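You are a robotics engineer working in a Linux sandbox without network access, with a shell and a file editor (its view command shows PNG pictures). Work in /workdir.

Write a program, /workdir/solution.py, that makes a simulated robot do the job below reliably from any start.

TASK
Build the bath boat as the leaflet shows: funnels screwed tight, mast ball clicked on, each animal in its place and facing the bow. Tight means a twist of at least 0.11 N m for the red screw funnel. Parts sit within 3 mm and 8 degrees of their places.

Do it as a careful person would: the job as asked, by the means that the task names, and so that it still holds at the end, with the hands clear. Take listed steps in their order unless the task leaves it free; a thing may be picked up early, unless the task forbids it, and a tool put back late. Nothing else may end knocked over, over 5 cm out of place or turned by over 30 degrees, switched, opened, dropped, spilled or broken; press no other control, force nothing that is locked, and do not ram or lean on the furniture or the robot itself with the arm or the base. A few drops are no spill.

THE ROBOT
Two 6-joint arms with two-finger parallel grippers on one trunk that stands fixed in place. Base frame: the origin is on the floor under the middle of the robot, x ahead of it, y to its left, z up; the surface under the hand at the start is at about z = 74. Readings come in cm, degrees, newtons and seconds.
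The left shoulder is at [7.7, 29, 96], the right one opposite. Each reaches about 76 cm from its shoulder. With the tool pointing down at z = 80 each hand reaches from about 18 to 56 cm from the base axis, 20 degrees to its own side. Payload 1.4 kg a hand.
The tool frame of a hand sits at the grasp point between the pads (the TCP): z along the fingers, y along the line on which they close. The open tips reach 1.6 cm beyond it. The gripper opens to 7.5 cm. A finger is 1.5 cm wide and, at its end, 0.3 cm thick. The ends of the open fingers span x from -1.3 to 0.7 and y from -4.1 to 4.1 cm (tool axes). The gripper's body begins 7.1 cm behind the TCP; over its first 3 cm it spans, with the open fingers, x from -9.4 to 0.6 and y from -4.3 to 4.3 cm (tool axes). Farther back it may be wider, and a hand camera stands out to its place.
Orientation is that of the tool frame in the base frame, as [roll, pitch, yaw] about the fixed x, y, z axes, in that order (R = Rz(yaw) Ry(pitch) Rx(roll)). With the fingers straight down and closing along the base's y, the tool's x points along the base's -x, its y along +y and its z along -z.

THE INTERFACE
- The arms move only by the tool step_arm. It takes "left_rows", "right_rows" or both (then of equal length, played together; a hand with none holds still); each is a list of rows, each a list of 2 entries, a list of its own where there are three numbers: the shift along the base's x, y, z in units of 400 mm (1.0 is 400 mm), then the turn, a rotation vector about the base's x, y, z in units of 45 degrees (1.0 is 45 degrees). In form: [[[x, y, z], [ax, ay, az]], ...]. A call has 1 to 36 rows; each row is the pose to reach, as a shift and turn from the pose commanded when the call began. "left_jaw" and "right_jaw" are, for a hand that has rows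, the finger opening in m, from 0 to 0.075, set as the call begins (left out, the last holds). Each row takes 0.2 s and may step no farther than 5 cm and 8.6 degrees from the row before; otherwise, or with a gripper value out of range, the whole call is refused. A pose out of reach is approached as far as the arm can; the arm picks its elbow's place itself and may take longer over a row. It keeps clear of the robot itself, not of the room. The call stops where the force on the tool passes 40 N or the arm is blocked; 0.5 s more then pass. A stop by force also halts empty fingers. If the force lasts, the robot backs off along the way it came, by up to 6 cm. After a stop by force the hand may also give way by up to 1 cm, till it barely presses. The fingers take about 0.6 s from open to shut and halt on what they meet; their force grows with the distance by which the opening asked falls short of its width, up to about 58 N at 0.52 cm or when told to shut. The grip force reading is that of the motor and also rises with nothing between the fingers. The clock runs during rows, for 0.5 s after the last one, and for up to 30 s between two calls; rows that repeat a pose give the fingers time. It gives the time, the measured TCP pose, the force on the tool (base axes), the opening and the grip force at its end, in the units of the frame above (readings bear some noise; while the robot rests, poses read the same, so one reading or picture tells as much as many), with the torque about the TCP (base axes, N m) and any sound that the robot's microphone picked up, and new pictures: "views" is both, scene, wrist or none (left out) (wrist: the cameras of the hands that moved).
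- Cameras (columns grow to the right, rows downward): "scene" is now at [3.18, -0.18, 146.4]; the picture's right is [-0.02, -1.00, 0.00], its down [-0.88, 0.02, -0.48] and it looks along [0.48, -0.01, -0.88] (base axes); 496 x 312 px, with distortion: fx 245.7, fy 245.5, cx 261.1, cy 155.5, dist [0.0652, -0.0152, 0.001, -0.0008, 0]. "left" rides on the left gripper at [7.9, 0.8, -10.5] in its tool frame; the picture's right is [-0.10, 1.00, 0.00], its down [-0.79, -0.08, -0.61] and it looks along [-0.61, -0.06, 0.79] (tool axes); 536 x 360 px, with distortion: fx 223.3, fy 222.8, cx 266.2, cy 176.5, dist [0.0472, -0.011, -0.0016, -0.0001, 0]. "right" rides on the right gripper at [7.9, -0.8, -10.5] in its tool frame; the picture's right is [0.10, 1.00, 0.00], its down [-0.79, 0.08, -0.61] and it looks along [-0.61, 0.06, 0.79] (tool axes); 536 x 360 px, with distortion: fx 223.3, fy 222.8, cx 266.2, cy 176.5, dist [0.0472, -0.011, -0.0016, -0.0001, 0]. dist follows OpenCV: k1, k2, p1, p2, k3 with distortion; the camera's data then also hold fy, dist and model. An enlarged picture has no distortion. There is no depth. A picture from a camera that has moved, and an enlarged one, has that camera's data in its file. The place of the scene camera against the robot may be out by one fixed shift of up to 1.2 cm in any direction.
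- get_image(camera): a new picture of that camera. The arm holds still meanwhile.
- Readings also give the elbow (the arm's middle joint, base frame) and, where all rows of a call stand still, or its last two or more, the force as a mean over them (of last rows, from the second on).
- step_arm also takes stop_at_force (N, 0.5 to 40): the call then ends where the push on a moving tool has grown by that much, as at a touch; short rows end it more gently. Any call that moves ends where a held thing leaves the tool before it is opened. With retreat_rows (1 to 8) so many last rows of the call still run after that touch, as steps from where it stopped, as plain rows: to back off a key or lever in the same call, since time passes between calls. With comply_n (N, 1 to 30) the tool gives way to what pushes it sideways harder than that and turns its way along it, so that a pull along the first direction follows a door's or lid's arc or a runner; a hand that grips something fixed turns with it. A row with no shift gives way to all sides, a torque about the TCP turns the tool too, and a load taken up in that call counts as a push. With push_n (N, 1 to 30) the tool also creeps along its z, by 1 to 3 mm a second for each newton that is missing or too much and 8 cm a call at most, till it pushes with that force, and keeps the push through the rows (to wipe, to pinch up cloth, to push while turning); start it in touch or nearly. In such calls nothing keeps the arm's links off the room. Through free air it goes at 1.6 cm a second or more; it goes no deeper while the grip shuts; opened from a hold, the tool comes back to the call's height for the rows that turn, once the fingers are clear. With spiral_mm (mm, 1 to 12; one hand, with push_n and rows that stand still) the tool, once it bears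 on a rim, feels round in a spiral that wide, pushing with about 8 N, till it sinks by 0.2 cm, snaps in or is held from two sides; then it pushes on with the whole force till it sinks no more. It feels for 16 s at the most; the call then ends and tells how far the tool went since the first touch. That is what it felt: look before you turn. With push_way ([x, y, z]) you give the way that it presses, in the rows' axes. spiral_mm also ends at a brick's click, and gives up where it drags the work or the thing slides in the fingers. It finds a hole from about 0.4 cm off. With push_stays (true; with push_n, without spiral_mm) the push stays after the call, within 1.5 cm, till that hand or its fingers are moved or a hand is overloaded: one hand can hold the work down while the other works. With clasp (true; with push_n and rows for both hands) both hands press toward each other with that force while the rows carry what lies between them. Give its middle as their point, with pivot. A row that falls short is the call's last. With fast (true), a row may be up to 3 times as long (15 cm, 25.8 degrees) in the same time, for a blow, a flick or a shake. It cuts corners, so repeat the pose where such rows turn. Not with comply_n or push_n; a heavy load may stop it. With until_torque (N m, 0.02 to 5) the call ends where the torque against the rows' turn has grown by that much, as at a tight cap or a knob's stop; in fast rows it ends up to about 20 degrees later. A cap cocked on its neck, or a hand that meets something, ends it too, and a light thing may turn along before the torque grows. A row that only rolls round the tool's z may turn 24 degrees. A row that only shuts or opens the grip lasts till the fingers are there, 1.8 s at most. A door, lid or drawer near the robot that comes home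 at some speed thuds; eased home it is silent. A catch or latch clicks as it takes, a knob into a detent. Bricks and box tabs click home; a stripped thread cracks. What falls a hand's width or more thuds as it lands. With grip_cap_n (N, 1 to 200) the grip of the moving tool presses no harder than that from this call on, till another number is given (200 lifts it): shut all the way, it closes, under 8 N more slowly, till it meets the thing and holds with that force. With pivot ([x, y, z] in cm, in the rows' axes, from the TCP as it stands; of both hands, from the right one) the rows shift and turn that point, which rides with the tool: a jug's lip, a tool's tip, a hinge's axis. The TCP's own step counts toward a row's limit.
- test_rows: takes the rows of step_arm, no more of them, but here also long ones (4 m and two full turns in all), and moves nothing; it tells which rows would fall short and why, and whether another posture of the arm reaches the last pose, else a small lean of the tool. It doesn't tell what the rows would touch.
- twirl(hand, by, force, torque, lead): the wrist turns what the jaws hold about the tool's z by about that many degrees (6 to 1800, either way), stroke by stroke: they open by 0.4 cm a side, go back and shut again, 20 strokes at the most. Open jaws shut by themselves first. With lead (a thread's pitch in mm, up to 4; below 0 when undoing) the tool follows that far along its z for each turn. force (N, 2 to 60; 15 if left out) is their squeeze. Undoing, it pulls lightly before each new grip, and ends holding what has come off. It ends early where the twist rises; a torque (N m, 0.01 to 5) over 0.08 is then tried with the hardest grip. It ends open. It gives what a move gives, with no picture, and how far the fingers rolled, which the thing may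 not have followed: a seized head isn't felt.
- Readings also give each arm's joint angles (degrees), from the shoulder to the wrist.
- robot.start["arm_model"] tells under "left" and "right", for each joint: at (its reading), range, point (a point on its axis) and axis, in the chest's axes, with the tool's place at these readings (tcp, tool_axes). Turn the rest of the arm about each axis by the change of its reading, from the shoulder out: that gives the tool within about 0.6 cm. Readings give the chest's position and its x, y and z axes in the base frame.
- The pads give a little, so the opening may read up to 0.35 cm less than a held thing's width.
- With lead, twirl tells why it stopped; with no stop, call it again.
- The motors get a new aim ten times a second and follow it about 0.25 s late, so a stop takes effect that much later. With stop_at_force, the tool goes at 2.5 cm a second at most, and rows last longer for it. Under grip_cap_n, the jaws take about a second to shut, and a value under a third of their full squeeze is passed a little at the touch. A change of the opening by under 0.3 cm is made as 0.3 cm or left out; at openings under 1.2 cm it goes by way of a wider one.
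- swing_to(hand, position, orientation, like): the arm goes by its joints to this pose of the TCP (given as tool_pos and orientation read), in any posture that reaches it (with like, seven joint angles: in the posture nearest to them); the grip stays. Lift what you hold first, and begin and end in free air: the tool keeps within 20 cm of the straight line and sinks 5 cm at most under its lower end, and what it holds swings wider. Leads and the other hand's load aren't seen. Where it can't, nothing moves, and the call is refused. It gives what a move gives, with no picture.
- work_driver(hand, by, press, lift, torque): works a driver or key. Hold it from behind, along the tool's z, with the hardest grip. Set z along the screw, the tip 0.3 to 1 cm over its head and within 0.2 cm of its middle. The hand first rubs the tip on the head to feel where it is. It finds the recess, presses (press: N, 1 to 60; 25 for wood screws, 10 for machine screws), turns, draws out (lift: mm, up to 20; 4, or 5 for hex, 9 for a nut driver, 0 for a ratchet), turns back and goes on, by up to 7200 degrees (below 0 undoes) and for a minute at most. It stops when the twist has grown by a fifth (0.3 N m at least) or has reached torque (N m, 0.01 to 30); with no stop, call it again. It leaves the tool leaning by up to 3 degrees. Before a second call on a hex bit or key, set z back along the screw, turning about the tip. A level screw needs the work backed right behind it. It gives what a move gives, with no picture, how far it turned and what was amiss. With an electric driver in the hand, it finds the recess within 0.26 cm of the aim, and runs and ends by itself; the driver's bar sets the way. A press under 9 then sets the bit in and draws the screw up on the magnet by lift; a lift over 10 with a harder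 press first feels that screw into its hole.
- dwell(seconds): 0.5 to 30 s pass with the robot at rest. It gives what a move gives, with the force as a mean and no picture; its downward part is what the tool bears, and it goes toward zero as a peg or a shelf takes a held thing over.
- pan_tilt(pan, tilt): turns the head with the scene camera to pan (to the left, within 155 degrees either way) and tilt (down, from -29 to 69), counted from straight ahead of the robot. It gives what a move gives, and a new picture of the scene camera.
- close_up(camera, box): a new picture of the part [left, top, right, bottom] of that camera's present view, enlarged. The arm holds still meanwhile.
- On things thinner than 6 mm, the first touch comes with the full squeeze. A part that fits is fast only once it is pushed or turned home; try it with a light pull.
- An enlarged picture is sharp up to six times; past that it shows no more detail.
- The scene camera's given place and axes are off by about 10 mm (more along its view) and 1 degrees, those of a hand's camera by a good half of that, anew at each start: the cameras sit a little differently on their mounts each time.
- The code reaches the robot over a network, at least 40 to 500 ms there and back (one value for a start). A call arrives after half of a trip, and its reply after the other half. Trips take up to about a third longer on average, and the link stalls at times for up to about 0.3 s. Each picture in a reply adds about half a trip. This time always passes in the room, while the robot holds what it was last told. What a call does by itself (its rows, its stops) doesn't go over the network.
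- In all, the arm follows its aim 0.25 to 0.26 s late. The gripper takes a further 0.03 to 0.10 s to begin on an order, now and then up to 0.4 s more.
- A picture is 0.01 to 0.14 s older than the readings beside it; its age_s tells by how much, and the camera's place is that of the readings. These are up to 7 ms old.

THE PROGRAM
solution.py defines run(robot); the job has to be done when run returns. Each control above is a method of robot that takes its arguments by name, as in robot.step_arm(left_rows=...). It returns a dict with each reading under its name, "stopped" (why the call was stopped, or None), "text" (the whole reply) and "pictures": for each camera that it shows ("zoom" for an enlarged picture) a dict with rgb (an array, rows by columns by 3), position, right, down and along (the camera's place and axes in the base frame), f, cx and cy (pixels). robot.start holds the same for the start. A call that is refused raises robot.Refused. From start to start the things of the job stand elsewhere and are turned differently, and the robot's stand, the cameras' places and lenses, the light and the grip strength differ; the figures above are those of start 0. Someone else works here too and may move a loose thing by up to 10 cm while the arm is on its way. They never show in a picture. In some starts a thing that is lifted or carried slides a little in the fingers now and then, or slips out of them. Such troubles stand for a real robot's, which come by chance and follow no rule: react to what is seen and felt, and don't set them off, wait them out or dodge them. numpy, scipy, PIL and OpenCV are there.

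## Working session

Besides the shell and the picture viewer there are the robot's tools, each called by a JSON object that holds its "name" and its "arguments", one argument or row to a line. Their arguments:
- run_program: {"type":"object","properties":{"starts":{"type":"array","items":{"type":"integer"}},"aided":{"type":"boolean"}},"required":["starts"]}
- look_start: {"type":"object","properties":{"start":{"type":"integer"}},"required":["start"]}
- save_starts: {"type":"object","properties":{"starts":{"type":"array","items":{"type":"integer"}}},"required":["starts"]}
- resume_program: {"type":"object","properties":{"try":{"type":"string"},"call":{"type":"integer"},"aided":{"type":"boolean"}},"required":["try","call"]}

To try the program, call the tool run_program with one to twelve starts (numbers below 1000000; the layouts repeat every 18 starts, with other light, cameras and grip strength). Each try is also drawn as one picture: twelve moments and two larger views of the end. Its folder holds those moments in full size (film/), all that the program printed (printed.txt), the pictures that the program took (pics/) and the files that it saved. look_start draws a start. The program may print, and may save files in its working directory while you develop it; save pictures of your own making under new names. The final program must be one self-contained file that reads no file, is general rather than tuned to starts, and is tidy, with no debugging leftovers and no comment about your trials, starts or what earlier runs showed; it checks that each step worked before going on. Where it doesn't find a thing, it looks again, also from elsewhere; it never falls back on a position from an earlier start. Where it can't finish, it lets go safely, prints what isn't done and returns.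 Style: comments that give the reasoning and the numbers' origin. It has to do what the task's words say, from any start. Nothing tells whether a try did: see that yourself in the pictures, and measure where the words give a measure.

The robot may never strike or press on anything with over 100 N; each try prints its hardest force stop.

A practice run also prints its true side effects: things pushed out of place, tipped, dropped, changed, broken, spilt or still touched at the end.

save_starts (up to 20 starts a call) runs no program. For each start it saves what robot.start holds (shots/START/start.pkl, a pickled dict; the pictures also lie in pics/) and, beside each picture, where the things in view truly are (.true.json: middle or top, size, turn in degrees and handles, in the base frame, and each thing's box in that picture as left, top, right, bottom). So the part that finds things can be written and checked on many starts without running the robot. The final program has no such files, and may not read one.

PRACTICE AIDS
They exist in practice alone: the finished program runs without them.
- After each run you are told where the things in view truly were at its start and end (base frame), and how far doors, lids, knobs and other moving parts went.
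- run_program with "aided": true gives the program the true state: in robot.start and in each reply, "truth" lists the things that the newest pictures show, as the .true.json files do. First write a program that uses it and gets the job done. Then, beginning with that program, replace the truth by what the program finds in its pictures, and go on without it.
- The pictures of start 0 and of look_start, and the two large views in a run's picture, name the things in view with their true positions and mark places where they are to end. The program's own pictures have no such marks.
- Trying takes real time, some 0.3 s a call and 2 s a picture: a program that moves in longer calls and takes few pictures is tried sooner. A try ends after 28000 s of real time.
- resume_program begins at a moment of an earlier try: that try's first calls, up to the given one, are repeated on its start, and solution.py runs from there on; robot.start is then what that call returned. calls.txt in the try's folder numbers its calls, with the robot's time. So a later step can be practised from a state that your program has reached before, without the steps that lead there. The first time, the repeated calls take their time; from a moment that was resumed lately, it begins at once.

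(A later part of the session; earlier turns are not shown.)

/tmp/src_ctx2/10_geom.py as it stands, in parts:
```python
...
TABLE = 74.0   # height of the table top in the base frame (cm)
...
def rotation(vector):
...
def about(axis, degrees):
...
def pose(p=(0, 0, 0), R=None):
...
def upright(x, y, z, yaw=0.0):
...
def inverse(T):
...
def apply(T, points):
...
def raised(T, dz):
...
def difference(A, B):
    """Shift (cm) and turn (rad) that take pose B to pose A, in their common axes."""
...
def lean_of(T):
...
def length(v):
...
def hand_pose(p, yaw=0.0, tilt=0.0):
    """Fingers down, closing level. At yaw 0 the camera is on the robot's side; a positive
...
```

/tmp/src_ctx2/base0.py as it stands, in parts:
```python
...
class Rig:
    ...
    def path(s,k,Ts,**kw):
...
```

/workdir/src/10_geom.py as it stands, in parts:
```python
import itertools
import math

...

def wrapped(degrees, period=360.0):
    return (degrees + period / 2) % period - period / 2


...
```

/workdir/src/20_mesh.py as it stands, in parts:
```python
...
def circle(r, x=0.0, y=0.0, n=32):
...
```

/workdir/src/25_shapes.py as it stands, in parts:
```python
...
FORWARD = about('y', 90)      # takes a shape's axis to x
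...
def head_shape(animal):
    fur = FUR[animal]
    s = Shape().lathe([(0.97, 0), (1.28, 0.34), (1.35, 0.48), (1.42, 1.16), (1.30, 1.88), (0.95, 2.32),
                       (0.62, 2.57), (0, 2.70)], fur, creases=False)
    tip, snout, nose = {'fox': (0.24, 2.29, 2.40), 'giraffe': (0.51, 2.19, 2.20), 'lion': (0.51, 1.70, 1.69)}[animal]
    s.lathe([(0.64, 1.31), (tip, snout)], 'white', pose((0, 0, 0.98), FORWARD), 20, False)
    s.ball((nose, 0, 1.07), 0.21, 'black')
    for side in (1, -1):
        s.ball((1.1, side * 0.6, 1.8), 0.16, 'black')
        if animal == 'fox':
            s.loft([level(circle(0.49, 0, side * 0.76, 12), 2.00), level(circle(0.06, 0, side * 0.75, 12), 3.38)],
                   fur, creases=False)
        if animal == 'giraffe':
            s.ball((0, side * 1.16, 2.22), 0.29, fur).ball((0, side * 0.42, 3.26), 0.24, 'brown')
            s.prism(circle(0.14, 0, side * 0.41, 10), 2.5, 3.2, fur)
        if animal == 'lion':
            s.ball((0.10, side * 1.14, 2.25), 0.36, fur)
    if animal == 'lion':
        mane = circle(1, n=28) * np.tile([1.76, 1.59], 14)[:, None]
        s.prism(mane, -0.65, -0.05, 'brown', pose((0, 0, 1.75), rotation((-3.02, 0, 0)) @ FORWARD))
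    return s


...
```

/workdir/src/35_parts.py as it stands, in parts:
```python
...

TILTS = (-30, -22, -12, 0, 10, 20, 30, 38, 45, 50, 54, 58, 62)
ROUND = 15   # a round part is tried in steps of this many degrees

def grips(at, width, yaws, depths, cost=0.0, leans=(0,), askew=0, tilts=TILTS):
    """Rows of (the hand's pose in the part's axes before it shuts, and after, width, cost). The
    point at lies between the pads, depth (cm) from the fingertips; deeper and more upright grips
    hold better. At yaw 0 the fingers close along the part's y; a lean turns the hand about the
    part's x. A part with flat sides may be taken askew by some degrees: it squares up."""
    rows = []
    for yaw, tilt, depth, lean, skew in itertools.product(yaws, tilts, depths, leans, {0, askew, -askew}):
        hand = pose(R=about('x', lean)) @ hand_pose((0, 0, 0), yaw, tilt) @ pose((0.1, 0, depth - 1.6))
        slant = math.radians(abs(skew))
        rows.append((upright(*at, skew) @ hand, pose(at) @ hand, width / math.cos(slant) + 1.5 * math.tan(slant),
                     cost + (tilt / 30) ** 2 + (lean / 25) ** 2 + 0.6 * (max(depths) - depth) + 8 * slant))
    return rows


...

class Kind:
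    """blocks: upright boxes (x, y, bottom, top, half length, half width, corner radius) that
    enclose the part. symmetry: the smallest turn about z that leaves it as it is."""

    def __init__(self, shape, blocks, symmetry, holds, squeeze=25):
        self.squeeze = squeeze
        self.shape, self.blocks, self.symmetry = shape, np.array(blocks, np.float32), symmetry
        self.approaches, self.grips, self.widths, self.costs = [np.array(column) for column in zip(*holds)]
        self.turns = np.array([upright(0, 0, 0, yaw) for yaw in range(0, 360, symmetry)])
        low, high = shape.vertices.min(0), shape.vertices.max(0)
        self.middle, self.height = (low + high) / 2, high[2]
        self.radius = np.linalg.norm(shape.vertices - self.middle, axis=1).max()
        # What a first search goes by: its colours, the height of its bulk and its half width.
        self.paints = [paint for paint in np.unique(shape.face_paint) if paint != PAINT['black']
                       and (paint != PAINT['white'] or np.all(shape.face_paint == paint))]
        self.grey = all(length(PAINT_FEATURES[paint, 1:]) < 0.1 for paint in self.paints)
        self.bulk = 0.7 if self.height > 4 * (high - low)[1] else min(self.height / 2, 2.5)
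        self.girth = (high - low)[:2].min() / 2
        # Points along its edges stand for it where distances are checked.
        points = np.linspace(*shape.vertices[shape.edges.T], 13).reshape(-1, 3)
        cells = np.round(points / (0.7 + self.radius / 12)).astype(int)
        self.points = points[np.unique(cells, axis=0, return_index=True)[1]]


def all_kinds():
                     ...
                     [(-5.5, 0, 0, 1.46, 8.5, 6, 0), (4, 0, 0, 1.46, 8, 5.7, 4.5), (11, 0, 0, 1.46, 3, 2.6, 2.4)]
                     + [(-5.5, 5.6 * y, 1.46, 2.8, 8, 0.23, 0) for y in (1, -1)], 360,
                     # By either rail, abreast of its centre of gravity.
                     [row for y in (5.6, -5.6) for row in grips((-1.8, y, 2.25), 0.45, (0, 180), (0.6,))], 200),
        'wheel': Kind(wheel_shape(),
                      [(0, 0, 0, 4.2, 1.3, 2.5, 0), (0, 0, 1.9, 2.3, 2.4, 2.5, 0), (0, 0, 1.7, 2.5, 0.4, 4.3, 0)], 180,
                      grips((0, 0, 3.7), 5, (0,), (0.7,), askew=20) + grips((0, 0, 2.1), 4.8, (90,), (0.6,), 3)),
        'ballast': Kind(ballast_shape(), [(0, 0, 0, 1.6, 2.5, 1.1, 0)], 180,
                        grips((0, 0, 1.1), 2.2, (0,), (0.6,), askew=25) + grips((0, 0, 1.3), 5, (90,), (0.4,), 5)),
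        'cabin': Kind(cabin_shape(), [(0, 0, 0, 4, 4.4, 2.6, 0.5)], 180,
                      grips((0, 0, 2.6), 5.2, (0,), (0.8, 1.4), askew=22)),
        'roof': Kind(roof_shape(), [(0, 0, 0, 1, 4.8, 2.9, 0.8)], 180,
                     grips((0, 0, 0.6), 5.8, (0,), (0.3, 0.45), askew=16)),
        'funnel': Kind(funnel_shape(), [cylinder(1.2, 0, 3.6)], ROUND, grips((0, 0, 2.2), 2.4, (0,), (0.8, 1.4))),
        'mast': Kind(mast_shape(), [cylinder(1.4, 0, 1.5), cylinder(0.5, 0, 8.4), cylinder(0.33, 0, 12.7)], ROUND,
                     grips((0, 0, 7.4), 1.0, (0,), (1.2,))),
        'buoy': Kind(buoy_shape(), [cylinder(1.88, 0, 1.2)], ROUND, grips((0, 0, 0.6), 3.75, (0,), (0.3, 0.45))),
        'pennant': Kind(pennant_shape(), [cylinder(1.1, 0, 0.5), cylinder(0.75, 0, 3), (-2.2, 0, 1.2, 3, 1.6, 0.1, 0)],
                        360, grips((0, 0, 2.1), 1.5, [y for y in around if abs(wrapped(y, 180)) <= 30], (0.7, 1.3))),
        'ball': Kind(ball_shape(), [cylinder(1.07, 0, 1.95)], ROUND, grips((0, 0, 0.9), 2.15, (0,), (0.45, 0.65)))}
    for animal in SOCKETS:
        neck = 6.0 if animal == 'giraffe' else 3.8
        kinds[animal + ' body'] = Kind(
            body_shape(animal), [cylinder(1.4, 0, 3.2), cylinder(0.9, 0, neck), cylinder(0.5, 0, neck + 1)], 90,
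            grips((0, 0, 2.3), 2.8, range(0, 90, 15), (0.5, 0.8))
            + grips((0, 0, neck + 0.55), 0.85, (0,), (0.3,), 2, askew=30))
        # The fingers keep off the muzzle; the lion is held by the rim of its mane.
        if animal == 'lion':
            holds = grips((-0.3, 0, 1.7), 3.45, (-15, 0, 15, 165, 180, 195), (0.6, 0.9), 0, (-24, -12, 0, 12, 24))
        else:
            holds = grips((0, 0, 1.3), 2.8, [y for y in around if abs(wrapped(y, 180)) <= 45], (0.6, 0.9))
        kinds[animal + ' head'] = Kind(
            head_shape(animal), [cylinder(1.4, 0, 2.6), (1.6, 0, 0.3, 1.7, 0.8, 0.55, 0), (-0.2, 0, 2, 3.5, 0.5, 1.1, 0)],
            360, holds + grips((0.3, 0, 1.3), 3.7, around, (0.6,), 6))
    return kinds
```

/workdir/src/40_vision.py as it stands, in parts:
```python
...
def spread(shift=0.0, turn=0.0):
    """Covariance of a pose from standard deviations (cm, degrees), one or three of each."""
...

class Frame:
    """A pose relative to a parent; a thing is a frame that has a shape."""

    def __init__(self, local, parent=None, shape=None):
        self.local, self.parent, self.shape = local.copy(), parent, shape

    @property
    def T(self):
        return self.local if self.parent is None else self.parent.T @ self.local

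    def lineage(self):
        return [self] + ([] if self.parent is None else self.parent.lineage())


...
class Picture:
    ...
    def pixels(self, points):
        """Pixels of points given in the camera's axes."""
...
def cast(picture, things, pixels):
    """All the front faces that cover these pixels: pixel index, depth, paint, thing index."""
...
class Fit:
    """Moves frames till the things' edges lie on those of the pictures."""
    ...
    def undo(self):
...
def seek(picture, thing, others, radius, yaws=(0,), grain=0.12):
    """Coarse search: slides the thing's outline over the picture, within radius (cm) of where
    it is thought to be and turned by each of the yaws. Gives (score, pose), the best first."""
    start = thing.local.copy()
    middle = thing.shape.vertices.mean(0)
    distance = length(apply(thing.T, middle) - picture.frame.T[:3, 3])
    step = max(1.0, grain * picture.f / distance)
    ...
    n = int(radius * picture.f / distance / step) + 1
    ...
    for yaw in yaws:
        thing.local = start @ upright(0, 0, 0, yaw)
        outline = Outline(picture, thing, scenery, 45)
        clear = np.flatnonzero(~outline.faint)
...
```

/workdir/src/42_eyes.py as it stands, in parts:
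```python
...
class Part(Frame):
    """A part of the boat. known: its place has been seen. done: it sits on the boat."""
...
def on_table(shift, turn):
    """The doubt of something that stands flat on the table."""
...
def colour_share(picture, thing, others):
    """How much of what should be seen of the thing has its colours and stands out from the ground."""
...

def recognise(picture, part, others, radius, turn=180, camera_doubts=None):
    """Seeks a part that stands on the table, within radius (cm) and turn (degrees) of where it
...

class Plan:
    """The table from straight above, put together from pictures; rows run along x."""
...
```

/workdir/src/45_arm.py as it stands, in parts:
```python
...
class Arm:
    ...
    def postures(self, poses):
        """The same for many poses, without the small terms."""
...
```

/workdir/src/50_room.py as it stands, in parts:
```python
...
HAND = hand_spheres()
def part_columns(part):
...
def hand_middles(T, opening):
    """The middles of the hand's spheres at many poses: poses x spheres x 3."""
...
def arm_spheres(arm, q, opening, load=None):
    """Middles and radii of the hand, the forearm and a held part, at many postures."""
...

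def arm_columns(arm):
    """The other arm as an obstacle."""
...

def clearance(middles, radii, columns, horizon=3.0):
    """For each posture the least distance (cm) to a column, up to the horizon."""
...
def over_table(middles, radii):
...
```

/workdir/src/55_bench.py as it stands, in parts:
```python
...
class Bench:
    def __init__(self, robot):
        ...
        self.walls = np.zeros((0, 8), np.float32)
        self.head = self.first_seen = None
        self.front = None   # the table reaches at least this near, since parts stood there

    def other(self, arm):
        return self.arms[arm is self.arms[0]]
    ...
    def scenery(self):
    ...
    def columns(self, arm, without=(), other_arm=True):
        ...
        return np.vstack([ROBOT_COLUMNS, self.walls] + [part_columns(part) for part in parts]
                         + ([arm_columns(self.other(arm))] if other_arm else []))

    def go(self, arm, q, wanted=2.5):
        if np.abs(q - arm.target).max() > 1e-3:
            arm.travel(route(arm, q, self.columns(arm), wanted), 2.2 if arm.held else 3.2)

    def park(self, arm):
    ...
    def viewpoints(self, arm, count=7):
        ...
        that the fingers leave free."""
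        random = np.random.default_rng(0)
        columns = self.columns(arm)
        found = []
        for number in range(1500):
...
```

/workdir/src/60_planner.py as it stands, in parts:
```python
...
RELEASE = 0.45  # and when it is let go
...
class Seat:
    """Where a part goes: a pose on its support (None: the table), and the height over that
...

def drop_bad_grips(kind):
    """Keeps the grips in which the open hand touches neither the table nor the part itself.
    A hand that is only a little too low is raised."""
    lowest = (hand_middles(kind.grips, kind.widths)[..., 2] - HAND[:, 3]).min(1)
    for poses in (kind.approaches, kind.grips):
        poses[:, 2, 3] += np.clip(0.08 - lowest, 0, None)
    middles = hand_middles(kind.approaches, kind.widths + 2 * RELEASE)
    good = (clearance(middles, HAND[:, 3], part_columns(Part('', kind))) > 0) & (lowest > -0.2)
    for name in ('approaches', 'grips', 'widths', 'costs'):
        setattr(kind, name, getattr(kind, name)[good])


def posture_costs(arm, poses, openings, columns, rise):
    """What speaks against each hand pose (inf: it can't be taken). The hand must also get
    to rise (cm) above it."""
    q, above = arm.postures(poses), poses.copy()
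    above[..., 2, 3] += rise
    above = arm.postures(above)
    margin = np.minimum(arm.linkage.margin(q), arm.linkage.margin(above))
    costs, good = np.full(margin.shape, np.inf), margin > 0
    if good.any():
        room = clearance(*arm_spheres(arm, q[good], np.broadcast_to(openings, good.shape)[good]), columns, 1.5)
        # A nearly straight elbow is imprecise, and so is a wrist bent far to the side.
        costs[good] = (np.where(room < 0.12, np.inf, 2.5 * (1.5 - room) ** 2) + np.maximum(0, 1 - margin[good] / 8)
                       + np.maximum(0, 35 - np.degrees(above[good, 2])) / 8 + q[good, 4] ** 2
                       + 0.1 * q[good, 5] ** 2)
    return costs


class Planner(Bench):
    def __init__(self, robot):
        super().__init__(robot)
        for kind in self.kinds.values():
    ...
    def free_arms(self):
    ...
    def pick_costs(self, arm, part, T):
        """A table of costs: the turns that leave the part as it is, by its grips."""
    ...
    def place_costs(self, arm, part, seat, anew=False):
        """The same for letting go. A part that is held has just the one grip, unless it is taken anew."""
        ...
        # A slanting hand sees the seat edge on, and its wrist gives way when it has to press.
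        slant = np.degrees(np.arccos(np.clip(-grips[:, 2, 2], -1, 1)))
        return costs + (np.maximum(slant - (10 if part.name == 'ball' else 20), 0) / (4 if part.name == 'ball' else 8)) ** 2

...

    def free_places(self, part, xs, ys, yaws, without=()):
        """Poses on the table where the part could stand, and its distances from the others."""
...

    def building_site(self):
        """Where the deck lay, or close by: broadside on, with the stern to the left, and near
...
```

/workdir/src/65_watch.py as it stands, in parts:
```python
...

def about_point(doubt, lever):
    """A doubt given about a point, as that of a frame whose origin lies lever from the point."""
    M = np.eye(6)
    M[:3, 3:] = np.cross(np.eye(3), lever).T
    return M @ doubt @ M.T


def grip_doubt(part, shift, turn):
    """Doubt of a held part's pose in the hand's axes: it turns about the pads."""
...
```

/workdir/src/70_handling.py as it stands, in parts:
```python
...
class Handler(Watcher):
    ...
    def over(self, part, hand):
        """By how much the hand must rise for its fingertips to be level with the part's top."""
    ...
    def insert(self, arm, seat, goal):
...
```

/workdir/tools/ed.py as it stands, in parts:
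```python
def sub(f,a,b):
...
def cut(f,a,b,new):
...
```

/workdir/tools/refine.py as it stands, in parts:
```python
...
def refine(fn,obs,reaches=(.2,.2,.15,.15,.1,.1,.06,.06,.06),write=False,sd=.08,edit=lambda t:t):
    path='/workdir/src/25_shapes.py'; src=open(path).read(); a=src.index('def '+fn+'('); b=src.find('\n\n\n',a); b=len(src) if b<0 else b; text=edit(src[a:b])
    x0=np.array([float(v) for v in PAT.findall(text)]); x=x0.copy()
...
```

```bash
cd /workdir; cp -r src src_025; python - <<'P'
import sys,re; sys.path.insert(0,'tools')
from ed import *
sub('25_shapes.py',"circle(1, n=28) * np.tile([1.76, 1.59], 14)","circle(1, n=24) * np.tile([1.78, 1.52], 12)")
sub('25_shapes.py',"(0, 0, 1.75), rotation((-3.02, 0, 0)) @ FORWARD","(0, 0, 1.80), about('x', -173) @ FORWARD")
sub('10_geom.py',"import itertools\n","import copy\nimport itertools\n")
sub('10_geom.py',"def wrapped(","""def slant_of(hands):
    \"\"\"Degrees by which the fingers are off straight down, for an array of poses.\"\"\"
    return np.degrees(np.arccos(np.clip(-hands[..., 2, 2], -1, 1)))


def wrapped(""")

# ---- parts
sub('35_parts.py',"TILTS = (-30, -22, -12, 0, 10, 20, 30, 38, 45, 50, 54, 58, 62)",
"# The hand's tilts against a part's own axis; the outermost are for parts that have fallen over.\nTILTS = (-120, -90, -60, -30, -22, -12, 0, 10, 20, 30, 38, 45, 50, 54, 58, 62, 90, 120)")
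sub('35_parts.py',"leans=(0,), askew=0, tilts=TILTS):","leans=(0,), askew=0):")
sub('35_parts.py',"itertools.product(yaws, tilts, depths","itertools.product(yaws, TILTS, depths")
sub('35_parts.py',"deeper and more upright grips\n    hold better.","deeper grips\n    hold better.")
sub('35_parts.py',"cost + (tilt / 30) ** 2 + (lean / 25) ** 2 +","cost + (lean / 35) ** 2 +")
sub('35_parts.py',"class Kind:",'''def fallen_poses(shape, symmetry):
    """The ways in which a part may lie: its centre of gravity is lower there than in all poses
    nearby. That centre is only guessed, so two heights are tried."""
    points = np.unique(shape.vertices.round(2), axis=0)
    corners = shape.vertices[shape.triangles]
    volumes = np.linalg.det(corners)
    centre = volumes @ corners.sum(1) / (4 * volumes.sum())
    rolls = [0] if symmetry == ROUND else range(0, symmetry, 5)
    options = np.array([about('y', tip) @ about('z', roll) for tip in range(0, 181, 3) for roll in rolls])
    ups, found = options[:, 2], []
    bottoms = (ups @ points.T).min(1)
    for shift in (-0.2, 0.2):
        heights = ups @ (centre + (0, 0, shift)) - bottoms
        for k in np.argsort(heights):
            if (ups[k, 2] < 0.8 and all(ups[k] @ T[2, :3] < 0.9 for T in found)
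                    and heights[k] <= heights[ups @ ups[k] > 0.985].min() + 1e-3):
                found.append(pose((*-(options[k] @ centre)[:2], -bottoms[k]), options[k]))
    return found


class Kind:''')
sub('35_parts.py',"""holds, squeeze=25):
        self.squeeze = squeeze
""","""holds, squeeze=25, topples=False):
        self.squeeze, self.rests = squeeze, fallen_poses(shape, symmetry) if topples else []
""")
sub('35_parts.py',"grips((0, 0, 1.3), 5, (90,), (0.4,), 5)),","grips((0, 0, 1.1), 5, (90,), (0.6,), 5), topples=True),")
sub('35_parts.py',"ROUND, grips((0, 0, 2.2), 2.4, (0,), (0.8, 1.4))),","ROUND,\n                       grips((0, 0, 2.2), 2.4, (0,), (0.8, 1.4)), topples=True),")
sub('35_parts.py',"grips((0, 0, 7.4), 1.0, (0,), (1.2,))),","grips((0, 0, 7.4), 1.0, (0,), (1.2,)) + grips((0, 0, 4), 1.0, (0,), (0.6,), 2), topples=True),")
sub('35_parts.py',"<= 30], (0.7, 1.3))),","<= 30], (0.7, 1.3))\n                        + grips((0, 0, 2.1), 1.5, [y for y in around if abs(wrapped(y, 180)) <= 30], (0.4,), 2), topples=True),")
sub('35_parts.py',"(0.3,), 2, askew=30))","(0.3,), 4, askew=30), topples=True)")
sub('35_parts.py',"(0.6, 0.9), 0, (-24","(0.9, 1.3), 0, (-24")
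sub('35_parts.py',"360, holds + grips((0.3, 0, 1.3), 3.7, around, (0.6,), 6))","360, holds + grips((0.3, 0, 1.3), 3.7, around, (0.6,), 6), topples=True)")

# ---- vision
sub('40_vision.py',"        thing.local = start @ upright(0, 0, 0, yaw)\n","        thing.local = upright(*pivot, yaw) @ pose(-pivot) @ start\n")
sub('40_vision.py',"    distance = length(apply(thing.T, middle) - picture","    pivot = apply(start, (0, 0, middle[2]))\n    distance = length(apply(thing.T, middle) - picture")
cut('42_eyes.py',"def recognise(","class Plan:",'''def standing(T):
    return lean_of(T) < 20


def recognise(picture, part, others, radius, turn=180, camera_doubts=None, starts=None):
    """Seeks a loose part within radius (cm) and turn (degrees) of where it is thought to be, or
    of each of the starts. Leaves it at the best place and gives that place's merit, 0 to 1."""
    kind = part.kind
    step = 5 if kind.radius > 10 else 10 if kind.radius > 2.7 else 20
    best, results, tried = (0.0, {part: part.local}), [], []
    for part.local in starts or [part.local]:
        half = min(turn, kind.symmetry / 2 if standing(part.T) else 180)
        yaws = np.arange(-half, half + 1, step) if half > ROUND / 2 else [0]
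        results += seek(picture, part, others, radius, yaws, max(0.12, kind.radius / 35))
    for score, T in sorted(results, key=lambda result: -result[0]):
        if len(tried) == (8 if starts else 3) or tried and score < 0.75 * tried[0][0]:
            break
        if all(length(difference(T @ same, other)[3:]) > math.radians(2 * step) for _, other in tried for same in kind.turns):
            tried.append((score, T))
            part.local, reach = T, max(0.25, kind.radius / 18)
            doubt = on_table(1, 0.01 if kind.symmetry == ROUND else 10)
            if not standing(T):
                doubt = about_point(spread((1, 1, 0.1), (6, 6, 10)), -T[:3, :3] @ kind.middle)
            doubts = {part: doubt, **(camera_doubts or {})}
            fit = Fit(doubts, [([picture], [part], others)], (reach, reach / 2.5), 90)
            support, count = fit.support(part)
            merit = support * min(1, count / 30) * math.sqrt(colour_share(picture, part, others))
            merit *= 1 if standing(T) else 0.9   # some look the same either way up
            best = max(best, (merit, {frame: frame.local for frame in doubts}), key=lambda entry: entry[0])
            fit.undo()
    for frame, local in best[1].items():
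        frame.local = local
    return best[0]


def visible(lens, camera, points, things):
    """Which of the points a camera would see from that pose."""
    picture, X = copy.copy(lens), apply(inverse(camera), points)
    picture.frame = Frame(camera)
    index, depth, _, _ = cast(picture, things, picture.pixels(X))
    return ~np.isin(np.arange(len(X)), index[depth < X[index, 2] - 0.3])


''')
cut('65_watch.py',"def about_point(","def grip_doubt","")
sub('40_vision.py',"class Frame:",'''def about_point(doubt, lever):
    """A doubt given about a point, as that of a frame whose origin lies lever from the point."""
    M = np.eye(6)
    M[:3, 3:] = np.cross(np.eye(3), lever).T
    return M @ doubt @ M.T


class Frame:''')

# ---- room
cut('50_room.py',"def arm_columns","def clearance",'''def arm_columns(arm, postures):
    """The other arm as an obstacle, in all of these postures."""
    middles, radii = arm_spheres(arm, np.array(postures), arm.opening)
    radii[0] = 3   # stands for the fingers
    large = radii > 1.4
    middles, r = middles[:, large].reshape(-1, 3), np.tile(radii[large] + 1, len(postures))
    return np.column_stack([middles[:, :2], r * 0 + 1, r * 0, middles[:, 2] + r, r, r, r]).astype(np.float32)


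''')
sub('55_bench.py',"[arm_columns(self.other(arm))] if","[arm_columns(self.other(arm), [self.other(arm).q])] if")
sub('55_bench.py',"""        if np.abs(q - arm.target).max() > 1e-3:
""","""        if np.abs(q - arm.target).max() > 1e-3:
            self.observer = None
""")
sub('55_bench.py',"        self.head = self.first_seen = None\n","        self.head = self.first_seen = None\n        self.observer = None   # the free arm, while its camera watches the other at work\n        self.random = np.random.default_rng(0)   # for sampling poses; a second attempt gets new ones\n")
sub('55_bench.py',"        random = np.random.default_rng(0)\n        columns = self.columns(arm)\n","        random, columns = self.random, self.columns(arm)\n")

# ---- planner
cut('60_planner.py',"def drop_bad_grips","class Planner",'''def drop_bad_grips(kind):
    """Keeps the grips in which the open hand doesn't touch the part itself, nor the table if
    the part always stands. A hand that is only a little too low is raised."""
    lowest = (hand_middles(kind.grips, kind.widths)[..., 2] - HAND[:, 3]).min(1)
    for poses in (kind.approaches, kind.grips):
        poses[:, 2, 3] += np.where(lowest > -0.2, np.clip(0.08 - lowest, 0, None), 0)
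    middles = hand_middles(kind.approaches, kind.widths + 2 * RELEASE)
    good = (clearance(middles, HAND[:, 3], part_columns(Part('', kind))) > 0) & ((lowest > -0.2) | bool(kind.rests))
    for name in ('approaches', 'grips', 'widths', 'costs'):
        setattr(kind, name, getattr(kind, name)[good])


def posture_costs(arm, poses, openings, columns, rise):
    """What speaks against each hand pose (inf: it can't be taken). The hand must also get
    to rise (cm) above it."""
    q, above = arm.postures(poses), poses.copy()
    above[..., 2, 3] += rise
    above = arm.postures(above)
    margin, slant = np.minimum(arm.linkage.margin(q), arm.linkage.margin(above)), slant_of(poses)
    costs, good = np.full(margin.shape, np.inf), (margin > 0) & (slant < 66)
    if good.any():
        middles, radii = arm_spheres(arm, q[good], np.broadcast_to(openings, good.shape)[good])
        room, height = clearance(middles, radii, columns, 1.5), over_table(middles, radii)
        # A slanting hand is imprecise, as are a nearly straight elbow and a wrist bent far to the side.
        costs[good] = (np.where((room < 0.12) | (height < -0.2), np.inf, 2.5 * (1.5 - room) ** 2)
                       + 20 * np.maximum(0, 0.07 - height) + np.maximum(0, 1 - margin[good] / 8)
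                       + (slant[good] / 42) ** 2 + np.maximum(0, 35 - np.degrees(above[good, 2])) / 8
                       + q[good, 4] ** 2 + 0.1 * q[good, 5] ** 2)
    return costs


''')
sub('60_planner.py',"        slant = np.degrees(np.arccos(np.clip(-grips[:, 2, 2], -1, 1)))\n        return costs + (np.maximum(slant - (10 if part.name == 'ball' else 20), 0) / (4 if part.name == 'ball' else 8)) ** 2",
"        harmless, scale = (10, 4) if part.name == 'ball' else (20, 8)\n        return costs + (np.maximum(slant_of(grips) - harmless, 0) / scale) ** 2")
cut('60_planner.py',"    def free_places","    def building_site",'''    def free_places(self, part, xs, ys, yaws, without=(), rest=np.eye(4)):
        """Poses on the table where the part could be put, and its distances from the others."""
        poses = np.array([upright(x, y, TABLE, yaw) for x in xs for y in ys for yaw in yaws]) @ rest
        points = part.kind.points[apply(rest, part.kind.points)[:, 2] < 6]
        points = (points @ poses[:, :3, :3].transpose(0, 2, 1) + poses[:, None, :3, 3]).astype(np.float32)
        columns = self.columns(self.arms[0], [part, *without], False)
        room = clearance(points, np.zeros(points.shape[1], np.float32), columns, 5)
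        overhang = np.maximum(self.front - points[:, :, 0].min(1), 0)
        good = (room > 1) & (overhang <= part.kind.radius / 6)
        return poses[good], room[good]

    def stopover(self, part, seat):
        """Where to put a part down and take it anew if no one grip suits both ends, and the cost."""
        kind, holder = part.kind, self.holder(part)
        arms = self.free_arms() + ([holder] if holder else [])
        first = {holder: 0} if holder else {arm: self.pick_costs(arm, part, part.T).min(0) for arm in arms}

        def search(poses, room, last):
            best = (np.inf, None)
            for tried, k in enumerate(np.argsort(self.random.uniform(0, 2, len(poses)) - room)[:600]):
                stop = Seat(None, poses[k])
                cost = min((costs + self.place_costs(arm, part, stop)).min() for arm, costs in first.items())
                cost += 0.1 * (5 - room[k]) ** 2
                if cost < best[0]:
                    cost += min((costs + self.pick_costs(arm, part, stop.T)).min() for arm, costs in last.items())
                    best = min(best, (cost, stop), key=lambda option: option[0])
                if tried > 60 and best[0] < 4 + tried / 30:
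                    break
            return best

        xs, ys = np.arange(self.front, 57, 2.5), np.arange(-42, 43, 3.0)
        best = search(*self.free_places(part, xs, ys, [0] if kind.symmetry == ROUND else range(0, kind.symmetry, 15)),
                      {arm: self.place_costs(arm, part, seat, anew=True).min(0) for arm in arms})
        if best[1] is None and kind.rests and (slant_of(inverse(part.local)) > 56 if holder else not standing(part.T)):
            # It can't be stood up as it lies, so it is first laid down in a handier way.
            places = [self.free_places(part, xs[::2], ys[::2], range(0, 360, 30), rest=rest) for rest in kind.rests]
            best = search(*map(np.concatenate, zip(*places)),
                          {arm: np.where(slant_of(kind.grips) < 52, 3, np.inf) for arm in arms})
        return best

    def viewpoint(self, arm, target, elevations, groups, columns, taken=np.zeros(3)):
        """A posture in which the hand's camera looks down at the target by that many degrees,
        past its own fingers, and sees most of each group of points. taken: another camera's
        line of sight, which it should cross."""
        poses, costs = [], []
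        for bearing, elevation, distance, aside, ahead in self.random.uniform(
                (0, elevations[0], 20, -20, 48), (360, elevations[1], 38, 20, 68), (2000, 5)):
            sight = about('z', bearing) @ about('y', elevation)[:, 0]
            poses.append(hand_pose(target - distance * sight, bearing + aside, 90 - elevation - ahead))
            costs.append(distance / 25 + (sight @ taken) ** 2)
        poses = np.array(poses) @ pose(-arm.camera.local[:3, 3])
        q = arm.postures(poses)
        usable = np.flatnonzero((arm.linkage.margin(q) > 5) & (q[:, 2] < math.radians(125)))
        if len(usable):
            middles, radii = arm_spheres(arm, q[usable], arm.opening)
            usable = usable[(clearance(middles, radii, columns, 4) > 3.5) & (over_table(middles, radii) > 6)][:70]
        things = [thing for thing in self.scenery() if arm.hand not in thing.lineage() and thing is not arm.forearm]
        points = np.vstack(groups)
        weights = [1 / (4 + np.sum((group - target) ** 2, 1)) for group in groups]
        weights = np.concatenate([weight / weight.sum() for weight in weights])
        return min(((costs[k] - 3 * weights @ visible(arm.eye.lens, poses[k] @ arm.camera.local, points, things), q[k])
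                    for k in usable), key=lambda option: option[0], default=(np.inf, None))

''')
P
cat tools/t15.py | head -60
```

```text
from lib import *
import lib
lib.trace=lambda *a:0
class R: pass
ORDER=['wheel','ballast','deck','cabin','roof','funnel','funnel','mast','buoy','buoy','pennant','ball']+[a+' body' for a in('giraffe','fox','lion')]+[a+' head' for a in('giraffe','fox','lion')]
for n in map(int,sys.argv[1:] or range(18)):
    R.start=pickle.load(open(f'shots/{n}/start.pkl','rb')); B=Planner(R); t0=time.time()
    if n==0: print({k:len(v.grips) for k,v in B.kinds.items()})
    for k,T in map(true_pose,truth(n)):
        p=next((p for p in B.parts if p.name==k and not p.known),None)
        if p: p.local=T; p.known=True
    for a in B.arms: a.q=a.target=a.linkage.backward(hand_pose((22,46*a.sign,98),45*a.sign,15)); a.update_frames()
    B.first_seen=[B.deck.T]; B.front=min(p.points()[:,0].min() for p in B.parts if p.known); site=B.building_site(); out=['site %s %.0f'%(site.T[:2,3].round(),yaw_of(site.T))]
    def tr(p,seat,arms):
        c,arm,*_=B.best_grip(p,seat,arms)
        if c>8:
            c2,stop=B.stopover(p,seat); out.append('%s %.0f stop %.0f'%(p.name,c,c2))
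    c,arm,t,k=B.best_grip(B.deck,None,B.arms[1:]); arm.held=B.deck; B.deck.parent=arm.hand; B.deck.local=inverse(B.deck.kind.grips[k]); arm.opening=.4
    B.deck.known=False; tr(B.hull,site,B.arms[:1]); B.hull.local=site.T; B.hull.done=True; B.deck.known=True
    c,stop=B.stopover(B.deck,B.seat(B.deck)); out.append('deck aside %.1f %s %.0f'%(c,stop.T[:2,3].round(),yaw_of(stop.T)) if stop else 'NO DECK PLACE'); arm.held=None; B.deck.parent=None; B.deck.local=stop.T
    for k in ORDER:
        p=next(p for p in B.parts if p.name==k and not p.done); seat=B.seat(p)
        if p.known: tr(p,seat,B.arms)
        p.local=seat.local; p.parent=seat.support; p.known=p.done=True
    print(n,'; '.join(out),'%.0fs'%(time.time()-t0))
```

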